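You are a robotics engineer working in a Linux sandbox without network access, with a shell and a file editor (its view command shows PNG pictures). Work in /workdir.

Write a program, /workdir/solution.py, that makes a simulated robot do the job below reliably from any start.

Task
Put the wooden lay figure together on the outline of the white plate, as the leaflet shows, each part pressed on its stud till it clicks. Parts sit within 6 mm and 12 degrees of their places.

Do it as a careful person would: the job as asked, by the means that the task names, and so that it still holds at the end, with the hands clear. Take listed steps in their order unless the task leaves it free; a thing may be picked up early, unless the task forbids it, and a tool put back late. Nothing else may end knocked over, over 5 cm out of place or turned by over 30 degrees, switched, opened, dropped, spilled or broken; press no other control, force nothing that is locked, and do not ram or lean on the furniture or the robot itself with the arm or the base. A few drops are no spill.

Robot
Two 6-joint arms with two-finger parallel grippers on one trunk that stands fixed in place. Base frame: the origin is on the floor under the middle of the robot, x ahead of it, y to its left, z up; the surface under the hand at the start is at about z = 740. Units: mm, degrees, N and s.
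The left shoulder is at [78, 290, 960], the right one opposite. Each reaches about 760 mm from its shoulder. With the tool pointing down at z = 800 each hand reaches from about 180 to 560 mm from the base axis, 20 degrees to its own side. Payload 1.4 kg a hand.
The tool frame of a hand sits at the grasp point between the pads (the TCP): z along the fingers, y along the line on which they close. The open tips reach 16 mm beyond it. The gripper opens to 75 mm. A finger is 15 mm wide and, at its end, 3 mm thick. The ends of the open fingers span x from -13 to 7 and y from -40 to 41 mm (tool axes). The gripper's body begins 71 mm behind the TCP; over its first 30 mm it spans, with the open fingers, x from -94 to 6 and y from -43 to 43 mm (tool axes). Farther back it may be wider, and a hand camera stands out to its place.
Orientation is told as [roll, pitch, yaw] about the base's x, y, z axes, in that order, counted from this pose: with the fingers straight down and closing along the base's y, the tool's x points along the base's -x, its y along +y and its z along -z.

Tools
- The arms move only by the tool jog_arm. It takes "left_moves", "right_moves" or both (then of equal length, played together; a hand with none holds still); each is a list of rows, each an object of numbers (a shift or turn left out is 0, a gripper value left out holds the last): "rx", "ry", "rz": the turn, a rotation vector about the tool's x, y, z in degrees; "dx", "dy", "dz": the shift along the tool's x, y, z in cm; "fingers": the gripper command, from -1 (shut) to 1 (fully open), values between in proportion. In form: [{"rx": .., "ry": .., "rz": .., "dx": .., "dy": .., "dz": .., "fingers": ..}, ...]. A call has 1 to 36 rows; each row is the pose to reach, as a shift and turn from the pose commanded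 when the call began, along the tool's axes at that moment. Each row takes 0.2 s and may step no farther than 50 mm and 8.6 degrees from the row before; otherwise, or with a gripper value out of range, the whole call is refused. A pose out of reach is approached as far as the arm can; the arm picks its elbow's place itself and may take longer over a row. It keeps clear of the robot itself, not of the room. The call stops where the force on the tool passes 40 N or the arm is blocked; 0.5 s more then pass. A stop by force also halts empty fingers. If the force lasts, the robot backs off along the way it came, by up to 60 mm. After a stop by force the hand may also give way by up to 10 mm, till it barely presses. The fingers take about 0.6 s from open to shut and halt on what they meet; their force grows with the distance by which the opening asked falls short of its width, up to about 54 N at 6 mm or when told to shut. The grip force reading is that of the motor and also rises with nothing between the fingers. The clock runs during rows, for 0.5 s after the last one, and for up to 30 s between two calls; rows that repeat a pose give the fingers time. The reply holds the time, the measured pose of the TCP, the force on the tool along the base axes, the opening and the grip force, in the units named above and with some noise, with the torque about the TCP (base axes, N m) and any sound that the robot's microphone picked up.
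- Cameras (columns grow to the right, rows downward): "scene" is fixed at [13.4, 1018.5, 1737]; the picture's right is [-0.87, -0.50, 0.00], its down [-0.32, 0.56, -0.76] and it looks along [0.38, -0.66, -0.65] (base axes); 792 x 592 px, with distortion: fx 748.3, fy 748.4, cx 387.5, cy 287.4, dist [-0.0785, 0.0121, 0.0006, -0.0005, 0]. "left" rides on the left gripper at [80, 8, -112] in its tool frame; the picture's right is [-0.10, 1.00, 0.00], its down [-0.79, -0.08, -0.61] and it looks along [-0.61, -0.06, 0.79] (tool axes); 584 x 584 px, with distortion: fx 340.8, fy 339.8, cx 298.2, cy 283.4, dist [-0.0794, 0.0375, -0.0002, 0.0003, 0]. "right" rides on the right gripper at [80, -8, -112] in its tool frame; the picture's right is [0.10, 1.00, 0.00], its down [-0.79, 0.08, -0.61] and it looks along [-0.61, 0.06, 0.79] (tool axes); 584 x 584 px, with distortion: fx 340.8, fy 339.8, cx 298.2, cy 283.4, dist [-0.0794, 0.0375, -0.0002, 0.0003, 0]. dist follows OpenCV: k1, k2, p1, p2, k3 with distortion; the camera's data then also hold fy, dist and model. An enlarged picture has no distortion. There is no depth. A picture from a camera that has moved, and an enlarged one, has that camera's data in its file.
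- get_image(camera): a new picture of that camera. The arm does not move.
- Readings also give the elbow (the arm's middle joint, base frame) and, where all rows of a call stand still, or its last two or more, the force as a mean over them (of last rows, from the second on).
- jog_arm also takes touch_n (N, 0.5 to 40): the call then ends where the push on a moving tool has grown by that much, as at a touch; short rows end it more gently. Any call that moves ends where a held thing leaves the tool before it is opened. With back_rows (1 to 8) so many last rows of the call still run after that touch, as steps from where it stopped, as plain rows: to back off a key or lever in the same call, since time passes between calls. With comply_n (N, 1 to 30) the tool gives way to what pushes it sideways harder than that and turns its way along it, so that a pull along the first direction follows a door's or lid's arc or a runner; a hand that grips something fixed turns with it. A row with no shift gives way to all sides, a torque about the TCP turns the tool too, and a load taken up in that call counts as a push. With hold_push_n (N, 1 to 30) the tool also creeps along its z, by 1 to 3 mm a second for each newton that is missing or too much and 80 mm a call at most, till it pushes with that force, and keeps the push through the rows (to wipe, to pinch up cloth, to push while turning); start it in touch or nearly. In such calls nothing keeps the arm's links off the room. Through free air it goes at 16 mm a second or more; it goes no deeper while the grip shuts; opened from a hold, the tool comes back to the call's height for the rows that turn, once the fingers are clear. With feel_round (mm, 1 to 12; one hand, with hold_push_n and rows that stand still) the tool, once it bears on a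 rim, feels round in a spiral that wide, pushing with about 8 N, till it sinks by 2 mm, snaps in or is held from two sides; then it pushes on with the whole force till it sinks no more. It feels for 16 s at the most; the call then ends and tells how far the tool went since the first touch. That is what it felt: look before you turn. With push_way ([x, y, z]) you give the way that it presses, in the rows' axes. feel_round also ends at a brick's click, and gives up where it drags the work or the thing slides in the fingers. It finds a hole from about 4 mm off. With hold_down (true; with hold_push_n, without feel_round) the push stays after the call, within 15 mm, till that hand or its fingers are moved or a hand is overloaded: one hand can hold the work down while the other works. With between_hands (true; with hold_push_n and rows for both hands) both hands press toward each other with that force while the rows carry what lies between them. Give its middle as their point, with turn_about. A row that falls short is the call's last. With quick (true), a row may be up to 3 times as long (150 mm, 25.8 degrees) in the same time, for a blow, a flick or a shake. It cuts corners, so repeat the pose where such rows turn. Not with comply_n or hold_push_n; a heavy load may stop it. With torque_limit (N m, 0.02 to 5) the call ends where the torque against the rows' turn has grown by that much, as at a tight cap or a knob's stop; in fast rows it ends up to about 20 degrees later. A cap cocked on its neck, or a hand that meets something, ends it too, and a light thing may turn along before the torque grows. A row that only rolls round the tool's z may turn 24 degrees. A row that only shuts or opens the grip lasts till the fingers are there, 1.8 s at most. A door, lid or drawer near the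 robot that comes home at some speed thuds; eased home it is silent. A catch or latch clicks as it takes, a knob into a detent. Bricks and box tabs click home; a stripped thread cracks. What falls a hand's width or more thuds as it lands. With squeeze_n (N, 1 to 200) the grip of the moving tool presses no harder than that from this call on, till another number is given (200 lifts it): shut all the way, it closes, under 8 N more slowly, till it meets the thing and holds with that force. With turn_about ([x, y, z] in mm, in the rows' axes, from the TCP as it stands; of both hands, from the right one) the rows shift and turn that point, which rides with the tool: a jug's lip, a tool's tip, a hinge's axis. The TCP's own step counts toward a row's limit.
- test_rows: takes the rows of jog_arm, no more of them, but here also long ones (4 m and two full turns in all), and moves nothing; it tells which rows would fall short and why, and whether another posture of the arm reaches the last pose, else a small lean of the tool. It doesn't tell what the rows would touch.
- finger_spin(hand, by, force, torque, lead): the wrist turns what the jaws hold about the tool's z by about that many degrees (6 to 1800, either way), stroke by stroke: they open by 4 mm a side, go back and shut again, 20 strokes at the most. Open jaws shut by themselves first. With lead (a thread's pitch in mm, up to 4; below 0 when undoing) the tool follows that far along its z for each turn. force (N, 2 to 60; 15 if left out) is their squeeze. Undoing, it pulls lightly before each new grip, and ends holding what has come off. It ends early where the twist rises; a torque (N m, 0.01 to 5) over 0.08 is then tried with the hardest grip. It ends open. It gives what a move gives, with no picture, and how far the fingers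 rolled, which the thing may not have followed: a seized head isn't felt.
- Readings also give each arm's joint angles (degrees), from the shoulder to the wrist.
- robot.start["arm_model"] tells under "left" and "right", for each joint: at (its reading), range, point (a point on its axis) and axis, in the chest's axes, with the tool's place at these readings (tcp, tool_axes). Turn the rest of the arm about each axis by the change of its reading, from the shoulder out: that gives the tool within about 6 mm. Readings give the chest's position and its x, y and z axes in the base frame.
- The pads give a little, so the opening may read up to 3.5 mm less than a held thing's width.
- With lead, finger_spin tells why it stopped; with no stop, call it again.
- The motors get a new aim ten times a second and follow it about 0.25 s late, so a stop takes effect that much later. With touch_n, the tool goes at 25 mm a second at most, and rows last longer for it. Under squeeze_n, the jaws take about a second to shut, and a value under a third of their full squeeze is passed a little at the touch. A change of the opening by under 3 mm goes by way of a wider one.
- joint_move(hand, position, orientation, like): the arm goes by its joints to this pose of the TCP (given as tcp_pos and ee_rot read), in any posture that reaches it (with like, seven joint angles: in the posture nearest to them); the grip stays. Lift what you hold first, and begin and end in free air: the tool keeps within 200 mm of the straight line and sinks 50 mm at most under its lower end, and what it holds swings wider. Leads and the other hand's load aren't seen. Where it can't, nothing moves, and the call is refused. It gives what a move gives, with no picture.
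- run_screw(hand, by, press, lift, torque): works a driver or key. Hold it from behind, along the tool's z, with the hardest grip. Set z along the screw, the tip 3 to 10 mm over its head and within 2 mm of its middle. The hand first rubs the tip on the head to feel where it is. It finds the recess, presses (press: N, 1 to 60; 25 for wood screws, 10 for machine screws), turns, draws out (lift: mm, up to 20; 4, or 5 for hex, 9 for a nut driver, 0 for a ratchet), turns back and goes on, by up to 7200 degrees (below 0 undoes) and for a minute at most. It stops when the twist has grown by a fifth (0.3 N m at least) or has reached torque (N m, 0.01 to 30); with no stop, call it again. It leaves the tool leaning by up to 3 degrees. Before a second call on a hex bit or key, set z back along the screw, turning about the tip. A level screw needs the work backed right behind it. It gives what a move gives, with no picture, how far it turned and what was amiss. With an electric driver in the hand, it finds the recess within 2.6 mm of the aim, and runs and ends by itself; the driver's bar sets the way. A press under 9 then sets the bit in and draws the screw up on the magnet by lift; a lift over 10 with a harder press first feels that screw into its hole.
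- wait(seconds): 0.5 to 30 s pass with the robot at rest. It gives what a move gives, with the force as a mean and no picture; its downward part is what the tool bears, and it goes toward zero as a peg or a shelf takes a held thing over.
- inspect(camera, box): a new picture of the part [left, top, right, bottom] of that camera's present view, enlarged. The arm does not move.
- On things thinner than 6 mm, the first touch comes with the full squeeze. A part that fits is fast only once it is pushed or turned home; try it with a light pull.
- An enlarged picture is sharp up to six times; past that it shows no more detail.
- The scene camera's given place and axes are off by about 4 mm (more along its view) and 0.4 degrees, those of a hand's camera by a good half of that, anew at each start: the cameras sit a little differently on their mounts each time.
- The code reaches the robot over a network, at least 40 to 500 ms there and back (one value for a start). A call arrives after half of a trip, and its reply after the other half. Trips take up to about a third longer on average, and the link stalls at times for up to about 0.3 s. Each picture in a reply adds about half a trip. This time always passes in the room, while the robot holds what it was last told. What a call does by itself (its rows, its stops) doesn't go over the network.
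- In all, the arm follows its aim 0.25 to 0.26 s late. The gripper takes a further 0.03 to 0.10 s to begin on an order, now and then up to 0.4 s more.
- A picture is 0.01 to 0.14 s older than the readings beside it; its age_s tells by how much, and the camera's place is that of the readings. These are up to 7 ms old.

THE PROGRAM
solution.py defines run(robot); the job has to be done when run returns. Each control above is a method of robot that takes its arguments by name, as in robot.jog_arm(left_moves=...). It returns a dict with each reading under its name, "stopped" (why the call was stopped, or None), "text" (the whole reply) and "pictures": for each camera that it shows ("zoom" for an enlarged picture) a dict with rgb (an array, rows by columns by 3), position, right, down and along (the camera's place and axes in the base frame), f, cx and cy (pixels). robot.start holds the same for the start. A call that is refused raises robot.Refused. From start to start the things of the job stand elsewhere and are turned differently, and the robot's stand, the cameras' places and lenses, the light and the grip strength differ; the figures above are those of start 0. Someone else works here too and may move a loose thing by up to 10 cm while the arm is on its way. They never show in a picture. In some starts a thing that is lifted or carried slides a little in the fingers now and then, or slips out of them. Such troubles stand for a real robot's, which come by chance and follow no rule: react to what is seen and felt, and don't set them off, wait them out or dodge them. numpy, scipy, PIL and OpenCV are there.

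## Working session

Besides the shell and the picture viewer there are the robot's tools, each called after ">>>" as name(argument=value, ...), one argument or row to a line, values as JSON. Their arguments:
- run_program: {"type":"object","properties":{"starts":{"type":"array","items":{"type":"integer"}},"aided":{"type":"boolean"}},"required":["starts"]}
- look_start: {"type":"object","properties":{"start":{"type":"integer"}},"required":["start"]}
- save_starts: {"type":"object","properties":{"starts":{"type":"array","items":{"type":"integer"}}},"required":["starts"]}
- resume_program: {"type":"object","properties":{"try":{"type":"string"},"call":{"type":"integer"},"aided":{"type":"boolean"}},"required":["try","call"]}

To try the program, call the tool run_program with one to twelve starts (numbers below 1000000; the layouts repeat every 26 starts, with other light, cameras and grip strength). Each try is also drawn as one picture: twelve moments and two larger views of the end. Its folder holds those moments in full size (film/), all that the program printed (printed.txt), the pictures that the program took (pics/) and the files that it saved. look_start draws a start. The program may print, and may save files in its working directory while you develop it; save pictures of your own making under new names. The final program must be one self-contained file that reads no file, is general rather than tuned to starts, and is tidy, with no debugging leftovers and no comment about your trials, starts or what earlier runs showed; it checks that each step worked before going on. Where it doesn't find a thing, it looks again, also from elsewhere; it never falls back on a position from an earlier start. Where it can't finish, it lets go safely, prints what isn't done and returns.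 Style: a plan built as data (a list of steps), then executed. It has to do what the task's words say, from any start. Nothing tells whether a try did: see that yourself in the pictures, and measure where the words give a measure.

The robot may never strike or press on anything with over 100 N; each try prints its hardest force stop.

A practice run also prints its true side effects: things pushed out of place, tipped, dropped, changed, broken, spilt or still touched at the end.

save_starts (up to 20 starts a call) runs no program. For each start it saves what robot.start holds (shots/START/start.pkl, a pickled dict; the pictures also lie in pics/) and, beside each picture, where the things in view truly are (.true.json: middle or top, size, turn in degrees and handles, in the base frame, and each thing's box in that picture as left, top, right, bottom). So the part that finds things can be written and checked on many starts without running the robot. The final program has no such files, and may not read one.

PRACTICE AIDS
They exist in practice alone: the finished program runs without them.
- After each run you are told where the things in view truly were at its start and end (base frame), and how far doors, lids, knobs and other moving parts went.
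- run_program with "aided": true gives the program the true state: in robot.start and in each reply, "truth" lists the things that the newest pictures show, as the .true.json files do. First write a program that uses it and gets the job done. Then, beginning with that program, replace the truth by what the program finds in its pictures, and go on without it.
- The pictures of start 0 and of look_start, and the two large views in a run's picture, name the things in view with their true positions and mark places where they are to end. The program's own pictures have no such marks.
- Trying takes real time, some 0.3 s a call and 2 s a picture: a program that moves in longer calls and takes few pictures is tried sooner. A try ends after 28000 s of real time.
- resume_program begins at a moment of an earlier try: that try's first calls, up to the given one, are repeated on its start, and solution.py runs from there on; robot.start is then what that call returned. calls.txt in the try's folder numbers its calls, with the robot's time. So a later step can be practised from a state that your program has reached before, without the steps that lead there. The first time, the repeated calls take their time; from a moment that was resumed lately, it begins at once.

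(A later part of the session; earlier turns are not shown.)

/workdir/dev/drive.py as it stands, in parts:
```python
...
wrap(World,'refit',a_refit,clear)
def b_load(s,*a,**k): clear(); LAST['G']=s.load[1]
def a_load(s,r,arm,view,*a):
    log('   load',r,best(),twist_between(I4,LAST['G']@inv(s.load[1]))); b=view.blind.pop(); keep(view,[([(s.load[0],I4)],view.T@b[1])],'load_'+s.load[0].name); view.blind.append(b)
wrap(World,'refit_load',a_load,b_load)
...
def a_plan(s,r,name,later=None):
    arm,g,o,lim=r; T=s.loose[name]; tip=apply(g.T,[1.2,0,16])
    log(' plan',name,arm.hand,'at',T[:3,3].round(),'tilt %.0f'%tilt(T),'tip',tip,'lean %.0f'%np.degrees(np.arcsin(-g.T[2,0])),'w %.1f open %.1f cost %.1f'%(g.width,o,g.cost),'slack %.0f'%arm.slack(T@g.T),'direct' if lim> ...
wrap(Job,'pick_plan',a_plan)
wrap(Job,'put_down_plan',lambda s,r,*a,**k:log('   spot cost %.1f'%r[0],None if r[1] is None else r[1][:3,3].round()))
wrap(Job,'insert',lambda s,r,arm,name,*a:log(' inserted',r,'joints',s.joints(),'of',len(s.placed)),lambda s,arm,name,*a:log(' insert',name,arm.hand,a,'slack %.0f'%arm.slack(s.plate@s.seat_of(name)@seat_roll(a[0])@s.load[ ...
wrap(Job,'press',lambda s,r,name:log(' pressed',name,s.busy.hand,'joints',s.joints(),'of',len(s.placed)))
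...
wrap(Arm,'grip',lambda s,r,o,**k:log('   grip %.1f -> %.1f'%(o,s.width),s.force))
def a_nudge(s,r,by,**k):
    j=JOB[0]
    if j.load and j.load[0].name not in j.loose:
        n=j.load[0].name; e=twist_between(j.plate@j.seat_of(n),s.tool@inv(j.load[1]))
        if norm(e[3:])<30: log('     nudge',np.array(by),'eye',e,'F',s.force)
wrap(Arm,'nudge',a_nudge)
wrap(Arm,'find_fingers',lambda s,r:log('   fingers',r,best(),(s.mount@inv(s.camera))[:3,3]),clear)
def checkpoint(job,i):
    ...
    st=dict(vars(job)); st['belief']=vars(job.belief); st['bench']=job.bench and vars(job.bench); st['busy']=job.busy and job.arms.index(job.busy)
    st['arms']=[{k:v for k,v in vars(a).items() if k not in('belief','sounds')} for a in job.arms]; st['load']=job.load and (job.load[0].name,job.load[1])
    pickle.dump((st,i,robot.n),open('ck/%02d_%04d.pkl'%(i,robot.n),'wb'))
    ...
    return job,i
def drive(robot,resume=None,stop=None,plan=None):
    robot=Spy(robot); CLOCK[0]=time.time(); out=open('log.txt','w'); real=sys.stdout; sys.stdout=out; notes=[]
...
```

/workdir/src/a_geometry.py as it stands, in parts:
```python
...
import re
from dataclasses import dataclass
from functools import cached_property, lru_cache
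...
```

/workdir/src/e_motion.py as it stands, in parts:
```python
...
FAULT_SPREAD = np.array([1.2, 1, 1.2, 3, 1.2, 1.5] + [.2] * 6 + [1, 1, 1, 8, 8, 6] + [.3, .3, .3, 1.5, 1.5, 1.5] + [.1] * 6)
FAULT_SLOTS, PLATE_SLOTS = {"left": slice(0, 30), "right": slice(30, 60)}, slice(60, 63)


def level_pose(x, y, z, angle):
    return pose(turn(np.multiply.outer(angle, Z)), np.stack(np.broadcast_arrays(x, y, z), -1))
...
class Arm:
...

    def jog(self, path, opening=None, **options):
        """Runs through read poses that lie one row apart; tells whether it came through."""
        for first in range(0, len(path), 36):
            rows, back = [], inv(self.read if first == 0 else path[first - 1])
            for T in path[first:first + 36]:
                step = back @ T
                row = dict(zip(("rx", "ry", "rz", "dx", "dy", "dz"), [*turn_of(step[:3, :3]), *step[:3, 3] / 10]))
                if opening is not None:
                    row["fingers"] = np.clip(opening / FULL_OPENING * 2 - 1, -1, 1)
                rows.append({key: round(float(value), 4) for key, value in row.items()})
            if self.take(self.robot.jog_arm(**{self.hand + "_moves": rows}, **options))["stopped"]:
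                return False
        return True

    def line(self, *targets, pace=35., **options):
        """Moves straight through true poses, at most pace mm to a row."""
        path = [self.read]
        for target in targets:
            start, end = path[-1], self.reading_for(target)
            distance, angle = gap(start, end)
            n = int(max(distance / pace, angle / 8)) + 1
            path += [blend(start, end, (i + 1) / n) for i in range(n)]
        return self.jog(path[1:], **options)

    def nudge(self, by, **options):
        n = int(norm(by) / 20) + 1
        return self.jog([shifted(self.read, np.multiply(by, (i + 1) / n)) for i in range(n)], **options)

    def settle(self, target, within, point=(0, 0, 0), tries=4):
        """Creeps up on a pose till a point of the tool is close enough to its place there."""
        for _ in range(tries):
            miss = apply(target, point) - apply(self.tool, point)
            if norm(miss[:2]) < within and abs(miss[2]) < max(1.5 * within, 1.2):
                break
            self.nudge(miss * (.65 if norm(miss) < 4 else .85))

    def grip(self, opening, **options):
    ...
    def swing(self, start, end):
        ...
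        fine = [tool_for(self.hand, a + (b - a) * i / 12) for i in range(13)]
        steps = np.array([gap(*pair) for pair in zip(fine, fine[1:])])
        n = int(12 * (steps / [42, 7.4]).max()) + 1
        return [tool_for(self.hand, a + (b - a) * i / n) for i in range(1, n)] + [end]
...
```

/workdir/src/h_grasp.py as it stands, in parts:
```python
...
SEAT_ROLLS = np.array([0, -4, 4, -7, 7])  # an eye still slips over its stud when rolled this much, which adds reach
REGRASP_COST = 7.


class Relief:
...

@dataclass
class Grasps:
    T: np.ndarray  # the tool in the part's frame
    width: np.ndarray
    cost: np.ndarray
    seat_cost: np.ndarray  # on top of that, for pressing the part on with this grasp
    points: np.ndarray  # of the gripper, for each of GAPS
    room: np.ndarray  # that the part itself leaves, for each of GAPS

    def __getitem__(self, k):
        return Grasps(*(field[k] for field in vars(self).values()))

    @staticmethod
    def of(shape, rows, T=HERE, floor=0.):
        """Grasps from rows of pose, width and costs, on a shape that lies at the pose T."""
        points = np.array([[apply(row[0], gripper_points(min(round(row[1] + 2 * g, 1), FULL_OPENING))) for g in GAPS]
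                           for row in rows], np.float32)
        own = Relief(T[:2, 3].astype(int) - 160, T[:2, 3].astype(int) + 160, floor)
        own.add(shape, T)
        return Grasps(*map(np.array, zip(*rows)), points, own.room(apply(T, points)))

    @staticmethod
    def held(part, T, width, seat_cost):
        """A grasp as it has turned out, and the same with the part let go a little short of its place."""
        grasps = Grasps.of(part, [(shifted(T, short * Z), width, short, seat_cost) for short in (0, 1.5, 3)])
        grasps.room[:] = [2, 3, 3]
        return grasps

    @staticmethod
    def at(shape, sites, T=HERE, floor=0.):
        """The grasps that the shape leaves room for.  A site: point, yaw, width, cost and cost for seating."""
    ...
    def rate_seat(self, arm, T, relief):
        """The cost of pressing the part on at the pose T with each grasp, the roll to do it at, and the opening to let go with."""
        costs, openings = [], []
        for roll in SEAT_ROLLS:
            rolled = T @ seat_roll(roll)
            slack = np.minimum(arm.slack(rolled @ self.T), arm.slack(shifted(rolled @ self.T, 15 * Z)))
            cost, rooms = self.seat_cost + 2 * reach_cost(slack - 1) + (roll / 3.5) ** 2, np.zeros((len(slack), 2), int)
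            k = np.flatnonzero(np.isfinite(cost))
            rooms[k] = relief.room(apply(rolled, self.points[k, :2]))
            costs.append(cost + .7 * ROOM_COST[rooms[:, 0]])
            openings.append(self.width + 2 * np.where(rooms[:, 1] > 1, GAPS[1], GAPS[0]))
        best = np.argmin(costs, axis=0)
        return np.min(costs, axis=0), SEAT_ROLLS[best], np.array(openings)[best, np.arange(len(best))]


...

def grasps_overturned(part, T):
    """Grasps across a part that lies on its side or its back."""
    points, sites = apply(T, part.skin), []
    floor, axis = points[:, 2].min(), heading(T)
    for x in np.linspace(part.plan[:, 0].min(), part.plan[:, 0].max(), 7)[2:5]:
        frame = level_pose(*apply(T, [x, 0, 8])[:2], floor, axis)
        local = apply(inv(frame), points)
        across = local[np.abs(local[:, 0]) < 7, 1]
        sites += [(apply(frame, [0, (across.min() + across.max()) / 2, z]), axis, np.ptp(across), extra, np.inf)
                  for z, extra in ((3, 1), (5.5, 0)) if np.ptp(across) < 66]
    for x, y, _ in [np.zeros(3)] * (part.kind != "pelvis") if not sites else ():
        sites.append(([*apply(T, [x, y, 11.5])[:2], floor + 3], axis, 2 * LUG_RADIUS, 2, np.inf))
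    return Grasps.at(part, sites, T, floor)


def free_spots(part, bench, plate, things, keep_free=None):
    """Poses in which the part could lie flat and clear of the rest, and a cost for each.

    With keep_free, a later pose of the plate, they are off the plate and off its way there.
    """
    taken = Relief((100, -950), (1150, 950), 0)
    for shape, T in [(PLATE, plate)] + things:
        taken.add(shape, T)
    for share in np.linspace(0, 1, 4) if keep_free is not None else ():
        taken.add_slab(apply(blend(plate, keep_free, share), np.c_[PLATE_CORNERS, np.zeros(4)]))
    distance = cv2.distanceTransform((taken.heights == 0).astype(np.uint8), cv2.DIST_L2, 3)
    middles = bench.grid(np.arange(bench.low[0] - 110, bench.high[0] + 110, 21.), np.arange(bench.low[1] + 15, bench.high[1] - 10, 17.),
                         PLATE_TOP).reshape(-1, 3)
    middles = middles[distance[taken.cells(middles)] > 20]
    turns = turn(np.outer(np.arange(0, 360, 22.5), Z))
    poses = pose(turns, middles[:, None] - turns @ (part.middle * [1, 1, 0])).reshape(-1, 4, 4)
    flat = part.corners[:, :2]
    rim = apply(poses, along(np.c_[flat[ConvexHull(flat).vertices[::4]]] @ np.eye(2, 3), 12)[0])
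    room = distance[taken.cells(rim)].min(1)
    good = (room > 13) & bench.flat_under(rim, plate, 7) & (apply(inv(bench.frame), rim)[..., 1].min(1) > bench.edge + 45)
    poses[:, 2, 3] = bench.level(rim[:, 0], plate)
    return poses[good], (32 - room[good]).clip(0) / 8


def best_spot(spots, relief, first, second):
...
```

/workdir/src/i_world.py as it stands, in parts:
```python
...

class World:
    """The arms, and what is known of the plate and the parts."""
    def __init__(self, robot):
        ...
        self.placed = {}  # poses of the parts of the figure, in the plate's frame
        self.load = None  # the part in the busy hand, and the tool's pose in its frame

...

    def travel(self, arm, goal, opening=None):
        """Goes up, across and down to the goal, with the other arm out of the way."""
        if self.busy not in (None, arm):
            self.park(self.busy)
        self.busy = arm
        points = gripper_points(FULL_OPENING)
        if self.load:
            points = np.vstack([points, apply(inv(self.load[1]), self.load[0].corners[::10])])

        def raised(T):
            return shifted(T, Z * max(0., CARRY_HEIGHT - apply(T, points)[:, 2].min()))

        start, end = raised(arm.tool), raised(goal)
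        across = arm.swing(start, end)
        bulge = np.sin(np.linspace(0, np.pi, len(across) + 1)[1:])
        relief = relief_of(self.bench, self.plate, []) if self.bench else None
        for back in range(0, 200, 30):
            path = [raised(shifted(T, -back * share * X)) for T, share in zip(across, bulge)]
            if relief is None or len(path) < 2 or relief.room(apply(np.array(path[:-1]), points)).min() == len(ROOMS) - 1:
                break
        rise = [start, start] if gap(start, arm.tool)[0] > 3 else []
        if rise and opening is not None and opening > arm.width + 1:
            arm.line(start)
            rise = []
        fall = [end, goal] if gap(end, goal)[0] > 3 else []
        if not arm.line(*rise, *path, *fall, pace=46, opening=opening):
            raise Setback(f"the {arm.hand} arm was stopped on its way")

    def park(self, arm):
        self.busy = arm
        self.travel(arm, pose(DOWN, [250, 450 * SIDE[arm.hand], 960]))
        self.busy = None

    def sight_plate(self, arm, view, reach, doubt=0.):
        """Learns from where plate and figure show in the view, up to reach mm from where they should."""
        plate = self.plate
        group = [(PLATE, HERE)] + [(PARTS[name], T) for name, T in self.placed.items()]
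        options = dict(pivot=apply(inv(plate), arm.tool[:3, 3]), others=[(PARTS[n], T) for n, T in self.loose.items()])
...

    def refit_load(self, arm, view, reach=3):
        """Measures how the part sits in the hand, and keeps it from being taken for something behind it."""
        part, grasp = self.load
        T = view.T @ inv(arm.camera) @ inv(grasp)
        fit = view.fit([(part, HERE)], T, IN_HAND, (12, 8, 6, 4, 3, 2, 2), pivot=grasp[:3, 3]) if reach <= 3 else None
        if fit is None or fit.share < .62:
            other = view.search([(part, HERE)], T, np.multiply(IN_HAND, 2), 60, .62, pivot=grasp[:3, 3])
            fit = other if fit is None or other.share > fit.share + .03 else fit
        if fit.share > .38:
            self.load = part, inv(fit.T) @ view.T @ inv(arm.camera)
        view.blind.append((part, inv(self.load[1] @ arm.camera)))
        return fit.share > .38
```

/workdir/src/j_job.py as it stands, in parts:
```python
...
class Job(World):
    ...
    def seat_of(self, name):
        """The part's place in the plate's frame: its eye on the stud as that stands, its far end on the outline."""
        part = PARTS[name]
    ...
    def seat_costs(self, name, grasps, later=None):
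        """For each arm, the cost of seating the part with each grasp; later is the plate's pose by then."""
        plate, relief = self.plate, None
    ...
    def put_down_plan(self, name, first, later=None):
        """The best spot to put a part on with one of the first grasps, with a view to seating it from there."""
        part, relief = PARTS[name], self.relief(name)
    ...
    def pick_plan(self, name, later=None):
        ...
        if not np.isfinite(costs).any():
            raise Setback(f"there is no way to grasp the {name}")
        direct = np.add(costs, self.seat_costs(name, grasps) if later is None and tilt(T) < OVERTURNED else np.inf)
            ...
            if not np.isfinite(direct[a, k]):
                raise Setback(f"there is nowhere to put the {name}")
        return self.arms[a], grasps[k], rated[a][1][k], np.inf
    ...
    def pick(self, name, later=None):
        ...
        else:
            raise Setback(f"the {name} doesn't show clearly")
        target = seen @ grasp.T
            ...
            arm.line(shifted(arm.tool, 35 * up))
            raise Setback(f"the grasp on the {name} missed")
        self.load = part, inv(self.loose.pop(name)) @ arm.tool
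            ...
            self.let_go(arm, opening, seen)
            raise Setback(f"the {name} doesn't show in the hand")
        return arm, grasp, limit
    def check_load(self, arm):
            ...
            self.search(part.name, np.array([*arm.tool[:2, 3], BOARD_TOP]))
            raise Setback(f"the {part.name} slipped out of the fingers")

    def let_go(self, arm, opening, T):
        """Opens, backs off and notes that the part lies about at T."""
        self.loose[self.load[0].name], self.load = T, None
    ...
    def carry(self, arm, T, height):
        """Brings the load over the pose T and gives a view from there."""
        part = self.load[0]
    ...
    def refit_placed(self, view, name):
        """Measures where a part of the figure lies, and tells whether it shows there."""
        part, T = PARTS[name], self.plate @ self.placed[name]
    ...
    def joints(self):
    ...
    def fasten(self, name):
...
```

>>> run_program(
  starts=[0,3],
  aided=true,
)

```text
start 0: the program ran to its end; ended at 198 s after 146 calls; force stops 0; side effects: none; picture: runs/024_start0/film.png
truly, at the start (base frame, mm): wooden pelvis middle [662.0, -299.0, 759.0], turned -72.0 degrees; wooden waist middle [484.0, -369.0, 755.0], turned 173.0 degrees; wooden chest middle [641.0, 499.0, 760.0], turned -8.0 degrees; wooden neck middle [329.0, 247.0, 751.0], turned 127.0 degrees; wooden head middle [490.0, 382.0, 760.0], turned -28.0 degrees; pale thigh middle [402.0, 306.0, 759.0], turned -171.0 degrees; pale shin middle [402.0, 186.0, 758.0], turned -177.0 degrees; pale foot middle [660.0, 395.0, 757.0], turned 156.0 degrees; pale upper arm middle [393.0, 416.0, 758.0], turned -170.0 degrees; pale forearm middle [355.0, 122.0, 757.0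], turned -26.0 degrees; pale hand middle [402.0, 245.0, 757.0], turned 180.0 degrees; dark thigh middle [604.0, -205.0, 759.0], turned 155.0 degrees; dark shin middle [512.0, -260.0, 758.0], turned -93.0 degrees; dark foot middle [410.0, 55.0, 757.0], turned 164.0 degrees; dark upper arm middle [324.0, -106.0, 749.0], turned -143.0 degrees; dark forearm middle [431.0, -295.0, 757.0], turned -39.0 degrees
truly, at the end (base frame, mm): wooden pelvis middle [662.0, -299.0, 759.0], turned -72.0 degrees; wooden chest middle [641.0, 499.0, 760.0], turned -8.0 degrees; wooden neck middle [329.0, 247.0, 751.0], turned 127.0 degrees; wooden head middle [490.0, 382.0, 760.0], turned -28.0 degrees; pale thigh middle [402.0, 306.0, 759.0], turned -171.0 degrees; pale shin middle [402.0, 186.0, 758.0], turned -177.0 degrees; pale foot middle [660.0, 395.0, 757.0], turned 156.0 degrees; pale upper arm middle [393.0, 416.0, 758.0], turned -170.0 degrees; pale forearm middle [355.0, 122.0, 757.0], turned -26.0 degrees; pale hand middle [402.0, 245.0, 757.0], turned 180.0 degrees; dark thigh middle [604.0, -205.0, 759.0], turned 155.0 degrees; dark shin middle [512.0, -260.0, 758.0], turned -93.0 degrees; dark foot middle [410.0, 55.0, 757.0], turned 164.0 degrees; dark upper arm middle [324.0, -106.0, 749.0], turned -143.0 degrees; red handbag middle [587.0, -312.0, 757.0], turned 175.0 degrees; lay figure work board middle [512.0, 90.0, 744.0], turned -90.0 degrees
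plain sd [0.85 0.46 1.04 0.93 0.6  0.96] drift [-0.31  0.5  -3.83 -0.08  0.16 -3.68] +- [0.6  0.55 0.63 0.72 0.67 1.16]
up8 sd [0.45 0.43 0.62 0.69 0.44 0.67] drift [ 0.53 -0.08 -5.52 -0.29  0.14 -5.7 ] +- [0.68 0.14 0.63 0.39 0.33 0.47]
diag sd [0.53 0.5  0.46 0.61 0.69 0.48] drift [ 0.09 -0.   -5.77  0.45 -0.33 -6.6 ] +- [0.21 0.53 0.33 0.66 0.37 0.66]
side sd [0.51 0.34 0.41 0.55 0.36 0.86] drift [-0.48 -0.05 -6.75  0.35 -0.25 -6.38] +- [0.21 0.36 0.3  0.18 0.33 0.98]
slow sd [0.28 0.3  0.38 0.31 0.35 0.57] drift [ 0.02 -0.25 -6.12  0.51  0.04 -6.  ] +- [0.36 0.39 0.73 0.29 0.34 0.53]
ramp sd [0.71 0.54 0.84 0.67 0.35 1.01] drift [-0.26  0.16 -3.75 -0.56 -0.09 -4.05] +- [0.54 0.34 0.33 0.89 0.24 0.95]

start 3: the program ran to its end; ended at 217 s after 146 calls; force stops 0; side effects: none; picture: runs/024_start3/film.png
truly, at the start (base frame, mm): wooden pelvis middle [595.0, -421.0, 757.0], turned 93.0 degrees; wooden waist middle [712.0, -249.0, 758.0], turned 138.0 degrees; wooden chest middle [766.0, 380.0, 760.0], turned -159.0 degrees; wooden neck middle [684.0, 470.0, 757.0], turned -19.0 degrees; wooden head middle [459.0, 462.0, 760.0], turned 157.0 degrees; pale thigh middle [508.0, 245.0, 759.0], turned -19.0 degrees; pale shin middle [420.0, -67.0, 749.0], turned 104.0 degrees; pale foot middle [582.0, 512.0, 748.0], turned -8.0 degrees; pale upper arm middle [518.0, 362.0, 758.0], turned 26.0 degrees; pale forearm middle [524.0, 121.0, 757.0], turned -121.0 degrees; pale hand middle [502.0, 195.0, 757.0], turned -180.0 degrees; dark thigh middle [519.0, -165.0, 759.0], turned -8.0 degrees; dark shin middle [502.0, -234.0, 758.0], turned -173.0 degrees; dark foot middle [510.0, 5.0, 757.0], turned 164.0 degrees; dark upper arm middle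 [502.0, -55.0, 758.0], turned 141.0 degrees; dark forearm middle [554.0, -324.0, 757.0], turned 168.0 degrees
truly, at the end (base frame, mm): wooden pelvis middle [595.0, -421.0, 757.0], turned 93.0 degrees; wooden waist middle [712.0, -249.0, 758.0], turned 138.0 degrees; wooden chest middle [766.0, 380.0, 760.0], turned -159.0 degrees; wooden neck middle [684.0, 470.0, 757.0], turned -19.0 degrees; wooden head middle [459.0, 462.0, 760.0], turned 157.0 degrees; pale thigh middle [508.0, 245.0, 759.0], turned -19.0 degrees; pale shin middle [420.0, -67.0, 749.0], turned 104.0 degrees; pale foot middle [582.0, 512.0, 748.0], turned -8.0 degrees; pale upper arm middle [518.0, 362.0, 758.0], turned 26.0 degrees; pale forearm middle [524.0, 121.0, 757.0], turned -121.0 degrees; pale hand middle [502.0, 195.0, 757.0], turned -180.0 degrees; dark thigh middle [519.0, -165.0, 759.0], turned -8.0 degrees; dark shin middle [502.0, -234.0, 758.0], turned -173.0 degrees; dark foot middle [510.0, 5.0, 757.0], turned 164.0 degrees; dark upper arm middle [502.0, -55.0, 758.0], turned 141.0 degrees; dark hand middle [464.0, -305.0, 757.0], turned -77.0 degrees
plain sd [0.52 0.38 0.88 0.54 0.44 1.03] drift [ 0.11  0.03 -4.02 -0.35  0.01 -4.4 ] +- [0.39 0.28 0.54 0.19 0.55 0.66]
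up8 sd [0.37 0.34 0.44 0.41 0.29 0.61] drift [-0.5   0.36 -6.   -0.01  0.01 -5.73] +- [0.38 0.23 0.25 0.32 0.33 0.39]
diag sd [0.27 0.34 0.36 0.27 0.32 0.21] drift [ 0.   -0.02 -5.53  0.17 -0.02 -5.95] +- [0.31 0.34 0.34 0.23 0.38 0.55]
side sd [0.46 0.4  0.43 0.24 0.22 0.33] drift [ 0.    0.33 -5.75 -0.03 -0.02 -5.78] +- [0.68 0.18 0.61 0.2  0.37 0.43]
slow sd [0.24 0.27 0.43 0.41 0.26 0.5 ] drift [ 0.32  0.52 -5.87  0.25 -0.23 -5.65] +- [0.15 0.24 0.54 0.48 0.23 0.52]
ramp sd [0.8  0.5  0.92 0.59 0.33 0.97] drift [-0.05 -0.12 -3.98  0.11  0.01 -3.9 ] +- [0.91 0.5  0.9  1.14 0.67 1.07]
```

```bash
cd /workdir; python - <<'EOF'
import re
def sub(path, old, new, count=1):
    s=open(path).read(); assert old in s, (path, old[:60]); open(path,'w').write(s.replace(old,new,count))
# ---- motion
sub('src/e_motion.py','''            if self.take(self.robot.jog_arm(**{self.hand + "_moves": rows}, **options))["stopped"]:
                return False
        return True

    def line(self, *targets, pace=35., **options):
        """Moves straight through true poses, at most pace mm to a row."""
        path = [self.read]
        for target in targets:
            start, end = path[-1], self.reading_for(target)
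            distance, angle = gap(start, end)
            n = int(max(distance / pace, angle / 8)) + 1
            path += [blend(start, end, (i + 1) / n) for i in range(n)]
        return self.jog(path[1:], **options)

    def nudge(self, by, **options):
        n = int(norm(by) / 20) + 1
        return self.jog([shifted(self.read, np.multiply(by, (i + 1) / n)) for i in range(n)], **options)

    def settle(self, target, within, point=(0, 0, 0), tries=4):
        """Creeps up on a pose till a point of the tool is close enough to its place there."""
        for _ in range(tries):
            miss = apply(target, point) - apply(self.tool, point)
            if norm(miss[:2]) < within and abs(miss[2]) < max(1.5 * within, 1.2):
                break
            self.nudge(miss * (.65 if norm(miss) < 4 else .85))
''','''            reply = self.take(self.robot.jog_arm(**{self.hand + "_moves": rows}, **options))
            if reply["stopped"]:
                return False
            last = path[first:first + 36][-1]
            if "out of reach" in reply["text"] and (gap(last, self.read)[0] > 12 or gap(last, self.read)[1] > 6):
                self.take(self.robot.jog_arm(**{self.hand + "_moves": self.rows(last, steps(last, self.read, 40)[:36])}))
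                return False
        return True

    def line(self, *targets, pace=35., **options):
        """Moves straight through true poses, at most pace mm to a row."""
        path = [self.read]
        for target in targets:
            path += steps(path[-1], self.reading_for(target), pace)
        return self.jog(path[1:], **options)

    def nudge(self, by, pace=20., **options):
        return self.jog(steps(self.read, shifted(self.read, by), pace), **options)

    def settle(self, target, within, point=(0, 0, 0), tries=4):
        """Comes down on a pose in free air till a point of the tool is close enough to its place there.

        Every try ends with the same slow run-up, so that the joints' friction leaves the same error each time.
        """
        aside = SIDE[self.hand] * unit(np.cross(self.read[:3, 3] - [60, 300 * SIDE[self.hand], 0], Z))
        for left in range(tries, -1, -1):
            miss, skew = apply(target, point) - apply(self.tool, point), turn_of(target[:3, :3] @ self.tool[:3, :3].T)
            if norm(miss[:2]) < within and abs(miss[2]) < max(1.5 * within, 1.2) and norm(skew) < 1.3:
                return True
            goal = turned_about(apply(self.read, point), turn(.8 * skew * (norm(skew) > .8))) @ self.read
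            run_up = [shifted(goal, miss * (.9 if norm(miss) > 2 else .7) + out * aside + up * Z) for out, up in RUN_UP]
            if not left or not self.jog(steps(self.read, run_up[0], 30) + run_up[1:]):
                return False
''')
sub('src/e_motion.py','''    def jog(self, path, opening=None, **options):
        """Runs through read poses that lie one row apart; tells whether it came through."""
        for first in range(0, len(path), 36):
            rows, back = [], inv(self.read if first == 0 else path[first - 1])
            for T in path[first:first + 36]:
                step = back @ T
                row = dict(zip(("rx", "ry", "rz", "dx", "dy", "dz"), [*turn_of(step[:3, :3]), *step[:3, 3] / 10]))
                if opening is not None:
                    row["fingers"] = np.clip(opening / FULL_OPENING * 2 - 1, -1, 1)
                rows.append({key: round(float(value), 4) for key, value in row.items()})
''','''    @staticmethod
    def rows(start, path, opening=None):
        rows = []
        for step in inv(start) @ np.array(path):
            row = dict(zip(("rx", "ry", "rz", "dx", "dy", "dz"), [*turn_of(step[:3, :3]), *step[:3, 3] / 10]))
            if opening is not None:
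                row["fingers"] = np.clip(opening / FULL_OPENING * 2 - 1, -1, 1)
            rows.append({key: round(float(value), 4) for key, value in row.items()})
        return rows

    def jog(self, path, opening=None, **options):
        """Runs through read poses that lie one row apart; tells whether it came through.

        Where the arm falls short, its command is taken back to where it has got to.
        """
        for first in range(0, len(path), 36):
            rows = self.rows(path[first - 1] if first else self.read, path[first:first + 36], opening)
''')
sub('src/e_motion.py','''def level_pose(''','''RUN_UP = [(0, 8), (5, 10), (5, 10), (2.5, 7), (0, 5), (0, 3.5), (0, 2), (0, 1), (0, .4), (0, 0)]  # aside and up, row by row


def steps(start, end, pace):
    """Poses up to the end that lie one row apart."""
    distance, angle = gap(start, end)
    n = int(max(distance / pace, angle / 8)) + 1
    return [blend(start, end, (i + 1) / n) for i in range(n)]


def level_pose(''')
sub('src/e_motion.py','''FAULT_SLOTS, PLATE_SLOTS = {"left": slice(0, 30), "right": slice(30, 60)}, slice(60, 63)


RUN_UP''','''FAULT_SLOTS, PLATE_SLOTS = {"left": slice(0, 30), "right": slice(30, 60)}, slice(60, 63)

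RUN_UP''')
sub('src/e_motion.py','''        steps = np.array([gap(*pair) for pair in zip(fine, fine[1:])])
        n = int(12 * (steps / [42, 7.4]).max()) + 1''','''        n = int(12 * (np.array([gap(*pair) for pair in zip(fine, fine[1:])]) / [42, 7.4]).max()) + 1''')
# ---- arm model
s=open('src/c_arm.py').read()
s+='''

def outside_gripper(points, opening):
    """How far the nearest of each set of points keeps from the gripper, its camera and its wrist."""
    rear = Solid(prism([(-100, -49), (-100, 49), (105, -49), (105, 49)], -200, -88))
    return np.min([solid.depth(points).min(-1) for solid in [rear, *gripper_shape(opening).solids]], axis=0)
'''
open('src/c_arm.py','w').write(s)
# ---- grasps
sub('src/h_grasp.py','''REGRASP_COST = 7.
''','''REGRASP_COST = 7.
OVERTURNED = 42.  # a part that is tilted by more is turned upright by passing it from hand to hand
''')
sub('src/h_grasp.py','''        costs, openings = [], []
        for roll in SEAT_ROLLS:
            rolled = T @ seat_roll(roll)
            slack = np.minimum(arm.slack(rolled @ self.T), arm.slack(shifted(rolled @ self.T, 15 * Z)))
            cost, rooms = self.seat_cost + 2 * reach_cost(slack - 1) + (roll / 3.5) ** 2, np.zeros((len(slack), 2), int)
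            k = np.flatnonzero(np.isfinite(cost))
            rooms[k] = relief.room(apply(rolled, self.points[k, :2]))
            costs.append(cost + .7 * ROOM_COST[rooms[:, 0]])
            openings.append(self.width + 2 * np.where(rooms[:, 1] > 1, GAPS[1], GAPS[0]))
        best = np.argmin(costs, axis=0)
        return np.min(costs, axis=0), SEAT_ROLLS[best], np.array(openings)[best, np.arange(len(best))]
''','''        seats = np.array([T @ seat_roll(roll) for roll in SEAT_ROLLS])
        tools = seats[:, None] @ self.T
        costs = 2 * reach_cost(np.minimum(arm.slack(tools), arm.slack(shifted(tools, 20 * Z))) - 1) + (SEAT_ROLLS[:, None] / 2.5) ** 2
        best, cost, rooms = costs.argmin(0), costs.min(0) + self.seat_cost, np.zeros((len(self.T), 2), int)
        k = np.flatnonzero(np.isfinite(cost))
        rooms[k] = relief.room(apply(seats[best[k], None], self.points[k, :2]))
        return cost + .7 * ROOM_COST[rooms[:, 0]], SEAT_ROLLS[best], self.width + 2 * np.where(rooms[:, 1] > 1, GAPS[1], GAPS[0])

    def rate_beside(self, held, width):
        """The cost of each grasp while the other gripper, that wide, holds the part at the pose held."""
        opening = round(width + 2 * GAPS[1])
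        coming = np.concatenate([self.points[:, 1], self.points[:, 1] - 15 * self.T[:, None, :3, 2]], 1)
        room = outside_gripper(apply(inv(held), coming), opening)
        for own in np.unique(self.width[room > 2].round()):
            k = np.flatnonzero((self.width.round() == own) & (room > 2))
            room[k] = np.minimum(room[k], outside_gripper(apply(inv(self.T[k]) @ held, gripper_points(opening)), own + 2 * GAPS[1]))
        return np.where(room > 2, self.cost + ROOM_COST[self.room[:, 1]] + (8 - room).clip(0), np.inf)
''')
s=open('src/h_grasp.py').read()
a=s.index('def grasps_overturned'); b=s.index('def free_spots')
s=s[:a]+'''def grasps_overturned(part, T):
    """Grasps from above on a part that lies on its side or its back, across its body, its eye or a lug."""
    points, sites = apply(T, part.skin), []
    floor, first, last = points[:, 2].min(), part.plan[:, 0].min(), part.plan[:, 0].max()
    places = [([x, 0, 8.5], 0) for x in np.linspace(first, last, 7)[2:6]] + [([x, y, 4], 2) for x, y, _ in part.studs]
    places += [([0, 0, 11.5], 2)] * (part.kind != "pelvis")
    ways = [way for way in T[:3, 1:3].T if abs(way[2]) < .8]
    for way in ways[:1] if abs(T[2, 0]) < .3 else ways:
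        yaw = np.degrees(np.arctan2(way[1], way[0])) - 90
        for place, cost in places:
            x, y, z = apply(T, place)
            top = points[norm(points[:, :2] - [x, y], axis=1) < 6, 2].max()
            frame = level_pose(x, y, max(floor + 3.5, z - 6, top - 18), yaw)
            local = apply(inv(frame), points)
            across = local[(np.abs(local[:, 0]) < 7) & (local[:, 2] > 0), 1]
            if np.ptp(across) < 64:
                sites.append((apply(frame, Y * (across.min() + across.max()) / 2), yaw, np.ptp(across), cost, np.inf))
    return Grasps.at(part, sites, T, floor)


def meeting_pose(part, giver, held, taker, grasps):
    """Where the part can best be passed to one of the taker's grasps: the cost, the part's pose and that grasp's index."""
    turns = Rotation.random(1500, random_state=0).as_matrix()
    poses = pose(turns, MEETING_POINT - turns @ part.middle)

    def cost_for(arm, grasp):
        tools = poses @ grasp
        back = tools @ pose(p=-MEETING_GAP * Z)
        wrist = SIDE[arm.hand] * apply(tools, [-HAND_OFFSET, 0, -HAND_LENGTH])[:, 1]
        low = apply(tools, gripper_points(FULL_OPENING)[::3])[..., 2].min(1)
        cost = reach_cost(.7 * np.minimum(arm.slack(tools), arm.slack(back))) + (170 - wrist).clip(0) / 40
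        return np.where((wrist > 70) & (low > PLATE_TOP + 45), cost, np.inf)

    costs = cost_for(giver, held) + np.array([cost_for(taker, G) + cost for G, cost in zip(grasps.T, grasps.cost)])
    k, i = np.unravel_index(costs.argmin(), costs.shape)
    return costs[k, i], poses[i], k


'''+s[b:]
s=s.replace('''from hand to hand
''','''from hand to hand
MEETING_POINT, MEETING_GAP = np.array([370., 0, 900]), 90.  # where the hands meet, and from how far they come
''',1)
open('src/h_grasp.py','w').write(s)
# ---- world
s=open('src/i_world.py').read()
a=s.index('    def travel('); b=s.index('    def park(')
s=s[:a]+'''    def travel(self, arm, goal, opening=None):
        """Goes up, across and down to the goal, with the other arm out of the way."""
        if self.busy not in (None, arm):
            self.park(self.busy)
        self.busy = arm
        if arm.slack(goal) < -1:
            raise Setback(f"a place is out of the {arm.hand} arm's reach")
        points = gripper_points(FULL_OPENING)
        if self.load:
            points = np.vstack([points, apply(inv(self.load[1]), self.load[0].corners[::10])])
        clear = max([CARRY_HEIGHT] + [apply(T, part.corners)[:, 2].max() + 15 for part, T in self.things()])

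        def lowest(T):
            return apply(T, points)[:, 2].min()

        def at_height(T, height):
            moved = shifted(T, Z * (max(height, clear) - lowest(T)))
            return moved if lowest(T) < clear or arm.slack(moved) > 3 else T

        start, end = (at_height(T, lowest(T)) for T in (arm.tool, goal))
        across = arm.swing(start, end)
        shares = np.linspace(0, 1, len(across) + 1)[1:]
        heights = lowest(start) + shares * (lowest(end) - lowest(start))
        relief = relief_of(self.bench, self.plate, []) if self.bench else None
        for back in range(0, 200, 30):
            path = [at_height(shifted(T, -back * np.sin(np.pi * s) * X), h) for T, s, h in zip(across, shares, heights)]
            if relief is None or len(path) < 2 or relief.room(apply(np.array(path[:-1]), points)).min() == len(ROOMS) - 1:
                break
        rise = [start, start] if gap(start, arm.tool)[0] > 3 else []
        if rise and opening is not None and opening > arm.width + 1:
            arm.line(start)
            rise = []
        fall = [end, goal] if gap(end, goal)[0] > 3 else []
        if not arm.line(*rise, *path, *fall, pace=46, opening=opening):
            raise Setback(f"the {arm.hand} arm was stopped on its way")

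'''+s[b:]
s=s.replace('''    def refit_load(self, arm, view, reach=3):
        """Measures how the part sits in the hand, and keeps it from being taken for something behind it."""
        part, grasp = self.load
        T = view.T @ inv(arm.camera) @ inv(grasp)
        fit = view.fit([(part, HERE)], T, IN_HAND, (12, 8, 6, 4, 3, 2, 2), pivot=grasp[:3, 3]) if reach <= 3 else None
        if fit is None or fit.share < .62:
            other = view.search([(part, HERE)], T, np.multiply(IN_HAND, 2), 60, .62, pivot=grasp[:3, 3])
            fit = other if fit is None or other.share > fit.share + .03 else fit
        if fit.share > .38:
            self.load = part, inv(fit.T) @ view.T @ inv(arm.camera)
        view.blind.append((part, inv(self.load[1] @ arm.camera)))
        return fit.share > .38
''','''    def refit_load(self, arm, view):
        """Measures how the part sits in the hand, and keeps it from being taken for something behind it."""
        part, grasp = self.load
        tool, pivot = view.T @ inv(arm.camera), apply(grasp, 10 * Z)
        T, group = tool @ inv(grasp), [(part, HERE)]
        fit = view.fit(group, T, IN_HAND, (12, 8, 6, 4, 3, 2, 2), pivot=pivot)
        turns = [0 * X] + [angle * axis for angle in (20, -20, 40, -40) for axis in (tool[:3, 1], T[:3, 0])]
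        for k, way in enumerate(turns):
            if fit.share > (.5 if k else .62):
                break
            other = view.search(group, turned_about(apply(T, pivot), turn(way)) @ T, np.multiply(IN_HAND, 2), 60, .62, pivot=pivot)
            fit = other if other.share > fit.share + .03 else fit
        if fit.share > .42:
            self.load = part, inv(fit.T) @ tool
        view.blind.append((part, inv(self.load[1] @ arm.camera)))
        return fit.share > .42
''')
open('src/i_world.py','w').write(s)
EOF
```

```text
(no output)
```

```bash
cd /workdir; python - <<'EOF'
def sub(path, old, new, count=1):
    s=open(path).read(); assert old in s, (path, old[:60]); open(path,'w').write(s.replace(old,new,count))
sub('src/e_motion.py','''    def jog(self, path, opening=None, **options):
        """Runs through read poses that lie one row apart; tells whether it came through.

        Where the arm falls short, its command is taken back to where it has got to.
        """
        for first in range(0, len(path), 36):
            rows = self.rows(path[first - 1] if first else self.read, path[first:first + 36], opening)
''','''    def jog(self, path, opening=None, after=0, **options):
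        """Runs through read poses that lie one row apart, the fingers moving after so many; tells whether it came through.

        Where the arm falls short, its command is taken back to where it has got to.
        """
        for first in range(0, len(path), 36):
            rows = self.rows(path[first - 1] if first else self.read, path[first:first + 36])
            for row in rows[max(after - first, 0):] if opening is not None else ():
                row["fingers"] = float(np.clip(opening / FULL_OPENING * 2 - 1, -1, 1))
''')
sub('src/e_motion.py','''    def rows(start, path, opening=None):
        rows = []
        for step in inv(start) @ np.array(path):
            row = dict(zip(("rx", "ry", "rz", "dx", "dy", "dz"), [*turn_of(step[:3, :3]), *step[:3, 3] / 10]))
            if opening is not None:
                row["fingers"] = np.clip(opening / FULL_OPENING * 2 - 1, -1, 1)
            rows.append({key: round(float(value), 4) for key, value in row.items()})
        return rows
''','''    def rows(start, path):
        values = [np.r_[turn_of(step[:3, :3]), step[:3, 3] / 10].round(4) for step in inv(start) @ np.array(path)]
        return [dict(zip(("rx", "ry", "rz", "dx", "dy", "dz"), row.tolist())) for row in values]
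''')
sub('src/i_world.py','''        rise = [start, start] if gap(start, arm.tool)[0] > 3 else []
        if rise and opening is not None and opening > arm.width + 1:
            arm.line(start)
            rise = []
        fall = [end, goal] if gap(end, goal)[0] > 3 else []
        if not arm.line(*rise, *path, *fall, pace=46, opening=opening):
''','''        rise = [start, start] if gap(start, arm.tool)[0] > 3 else []
        fall = [end, goal] if gap(end, goal)[0] > 3 else []
        if not arm.line(*rise, *path, *fall, pace=46, opening=opening, after=len(rise)):
''')
sub('src/i_world.py','''class World:''','''@dataclass
class Load:
    part: Part
    tool: np.ndarray  # in the part's frame
    width: float  # between the fingers
    seat_cost: float

    def at(self, arm):
        return arm.tool @ inv(self.tool)


class World:''')
sub('src/i_world.py','''        self.load = None  # the part in the busy hand, and the tool's pose in its frame''','''        self.load = None  # in the busy hand''')
sub('src/i_world.py','apply(inv(self.load[1]), self.load[0].corners[::10])','apply(inv(self.load.tool), self.load.part.corners[::10])')
sub('src/i_world.py','part, grasp = self.load\n','part, grasp = self.load.part, self.load.tool\n')
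sub('src/i_world.py','self.load = part, inv(fit.T) @ tool','self.load.tool = inv(fit.T) @ tool')
sub('src/i_world.py','inv(self.load[1] @ arm.camera)','inv(self.load.tool @ arm.camera)')
sub('src/h_grasp.py','''        back = tools @ pose(p=-MEETING_GAP * Z)
''','''        back = apart(arm, tools)
''')
sub('src/h_grasp.py','''def meeting_pose(''','''def apart(arm, tool):
    """Where a hand comes from to meet the other one."""
    return shifted(tool @ pose(p=-70 * Z), 60 * SIDE[arm.hand] * Y)


def meeting_pose(''')
sub('src/h_grasp.py','''MEETING_POINT, MEETING_GAP = np.array([370., 0, 900]), 90.  # where the hands meet, and from how far they come''','''MEETING_POINT = np.array([370., 0, 900])''')
sub('src/h_grasp.py','''    @staticmethod
    def held(part, T, width, seat_cost):
        """A grasp as it has turned out, and the same with the part let go a little short of its place."""
        grasps = Grasps.of(part, [(shifted(T, short * Z), width, short, seat_cost) for short in (0, 1.5, 3)])
''','''    @staticmethod
    def held(load, shorts):
        """A grasp as it has turned out, with the part let go so much short of its place."""
        grasps = Grasps.of(load.part, [(shifted(load.tool, short * Z), load.width + 1.5, short, load.seat_cost) for short in shorts])
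''')
EOF
cat > src/j_hands.py <<'EOF'


# ------------------------------------------------------------------------------------------ handling the parts


class Hands(World):
    """Takes parts up, passes them from hand to hand and puts them down."""

    def __init__(self, robot):
        super().__init__(robot)
        self.misses = []  # names and tool poses, in the part's frame, of grasps that came to nothing

    def seat_of(self, name):
        """The part's place in the plate's frame: its eye on the stud as that stands, its far end on the outline."""
        part = PARTS[name]
        if part.parent not in self.placed:
            return part.seat
        eye = apply(self.placed[part.parent] @ inv(PARTS[part.parent].seat), part.seat[:3, 3])
        way = apply(part.seat, part.length * X) - eye
        return level_pose(*eye[:2], 0, np.degrees(np.arctan2(way[1], way[0])))

    def seat_costs(self, name, grasps, later=None):
        """For each arm, the cost of seating the part with each grasp; later is the plate's pose by then."""
        plate, relief = self.plate, None
        if later is not None:
            before = list(PARTS.values())[:list(PARTS).index(name)]
            plate, relief = later, relief_of(self.bench, later, [(part, later @ part.seat) for part in before])
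        relief = relief or self.relief(name)
        return [grasps.rate_seat(arm, plate @ self.seat_of(name), relief)[0] for arm in self.arms]

    def grasp_costs(self, name, grasps, T):
        """For each arm, the cost of each grasp on the part as it lies, and the opening to come with."""
        relief = self.relief(name)
        costs, openings = np.swapaxes([grasps.rate(arm, T, relief) for arm in self.arms], 0, 1)
        shy = sum(5 * (np.abs(grasps.T - G)[:, :3].max(1) < [.4, .4, .4, 6]).all(1) for n, G in self.misses if n == name)
        if not np.isfinite(costs).any():
            raise Setback(f"there is no way to grasp the {name}")
        return costs + grasps.cost + shy, openings

    def put_down_plan(self, name, first, later=None, strays=()):
        """The best spot to put a part on with one of the first grasps, with a view to seating it from there."""
        part, relief = PARTS[name], self.relief(name)
        grasps = grasps_of(part)
        second = shortlist(self.arms, grasps, [grasps.cost + c for c in self.seat_costs(name, grasps, later)])
        poses, costs = free_spots(part, self.bench, self.plate, self.things(name), later)
        for stray in strays:
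            costs = costs + 50 * (norm(apply(poses, part.middle) - stray, axis=1) < part.radius + 50)
        plan = best_spot((poses, costs), relief, first, second)
        if plan[1] is None:
            cost, *rest = best_spot((poses, costs + np.abs(poses[:, 1, 3]) / 40), relief, first, None)
            plan = cost + 100, *rest
        return plan

    def pick_plan(self, name, later=None):
        """The arm, the grasp and the opening to take a part up with, and whether to seat it with that grasp."""
        part, T = PARTS[name], self.loose[name]
        upright = tilt(T) < OVERTURNED
        grasps = grasps_of(part) if upright else grasps_overturned(part, T)
        costs, openings = self.grasp_costs(name, grasps, T)
        onward = np.full(costs.shape, np.inf)
        if not upright:
            for k in np.argsort(costs.min(0))[:30]:
                onward[:, k] = min(grasps_of(part).rate_beside(grasps.T[k], grasps.width[k]).min(), 50)
        elif later is None:
            onward[:] = self.seat_costs(name, grasps)
        a, k = np.unravel_index((costs + onward).argmin(), costs.shape)
        direct = costs[a, k] + onward[a, k]
        if upright and direct > REGRASP_COST + 4:
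            cost, _, chosen = self.put_down_plan(name, shortlist(self.arms, grasps, costs), later)
            if cost + REGRASP_COST < direct:
                a = self.arms.index(chosen[0])
                k = np.argsort(costs[a])[chosen[1]]
                return self.arms[a], grasps[k], openings[a, k], False
            if not np.isfinite(direct):
                raise Setback(f"there is nowhere to put the {name}")
        return self.arms[a], grasps[k], openings[a, k], upright

    def close_on(self, arm, name, T, grasp, opening):
        """Comes down on a part that has just been seen at the pose T and shuts the fingers on it."""
        target, up = T @ grasp.T, T[:3, 2] if tilt(T) < OVERTURNED else Z
        arm.line(shifted(target, 24 * up), shifted(target, 20 * up), pace=8)
        arm.settle(shifted(target, 20 * up), np.clip((opening - grasp.width) / 8, .7, 1.6), FINGER_TIP * Z, 3)
        for _ in range(2):
            miss = apply(target, FINGER_TIP * Z) - apply(arm.tool, FINGER_TIP * Z)
            if norm(miss) < 1.5 or not arm.nudge(miss * (1 if norm(miss) > 10 else .7), pace=6):
                break
        short = (arm.tool[:3, 3] - target[:3, 3]) @ up
        if short < 3.5:
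            arm.grip(0)
            if max(grasp.width - 7, 1.5) < arm.width < grasp.width + 5:
                return
            arm.grip(opening)
        self.misses.append((name, grasp.T))
        arm.nudge(35 * up)
        raise Setback(f"the grasp on the {name} missed")

    def pick(self, name, later=None):
        """Takes a part up, the right way up, and tells whether the grasp was chosen for seating it."""
        part = PARTS[name]
        for _ in range(5):
            if name not in self.loose:
                self.search(name, self.plate[:3, 3])
            arm, grasp, opening, direct = self.pick_plan(name, later)
            T = self.loose[name]
            self.travel(arm, shifted(T @ grasp.T, 36 * (T[:3, 2] if tilt(T) < OVERTURNED else Z)), opening)
            seen = self.refit(arm.look_at(apply(T, part.corners), 30), name, T, 10)
            if seen is None:
                self.search(name, apply(T, part.middle))
                if gap(self.loose[name], T)[0] < 10:
                    self.misses.append((name, grasp.T))
                continue
            self.loose[name] = seen
            if gap(seen @ grasp.T, T @ grasp.T)[0] < 7 and gap(seen, T)[1] < 8:
                break
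        else:
            raise Setback(f"the {name} doesn't show clearly")
        self.close_on(arm, name, seen, grasp, opening)
        self.load = Load(part, inv(self.loose.pop(name)) @ arm.tool, arm.width, grasp.seat_cost)
        arm.nudge(32 * Z, pace=12)
        if not self.look_at_load(arm)[1]:
            self.misses.append((name, grasp.T))
            arm.nudge(-30 * Z, pace=12)
            self.let_go(arm, opening, seen)
            raise Setback(f"the {name} doesn't show in the hand")
        if tilt(seen) >= OVERTURNED:
            self.hand_over(arm)
        return direct

    def look_at_load(self, arm, also=(), margin=30):
        """Makes sure that the load is still there; gives a view of it and of further points, and whether it shows."""
        part = self.load.part
        if arm.width < max(self.load.width - 6, 1.5):
            self.load = None
            self.search(part.name, np.array([*arm.tool[:2, 3], BOARD_TOP]))
            raise Setback(f"the {part.name} slipped out of the fingers")
        view = arm.look_at(np.vstack([apply(self.load.at(arm), part.corners), *also]), margin)
        return view, self.refit_load(arm, view)

    def carry(self, arm, T, height):
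        """Brings the load over the pose T and gives a view from there."""
        try:
            self.travel(arm, shifted(T @ self.load.tool, height * Z))
        finally:
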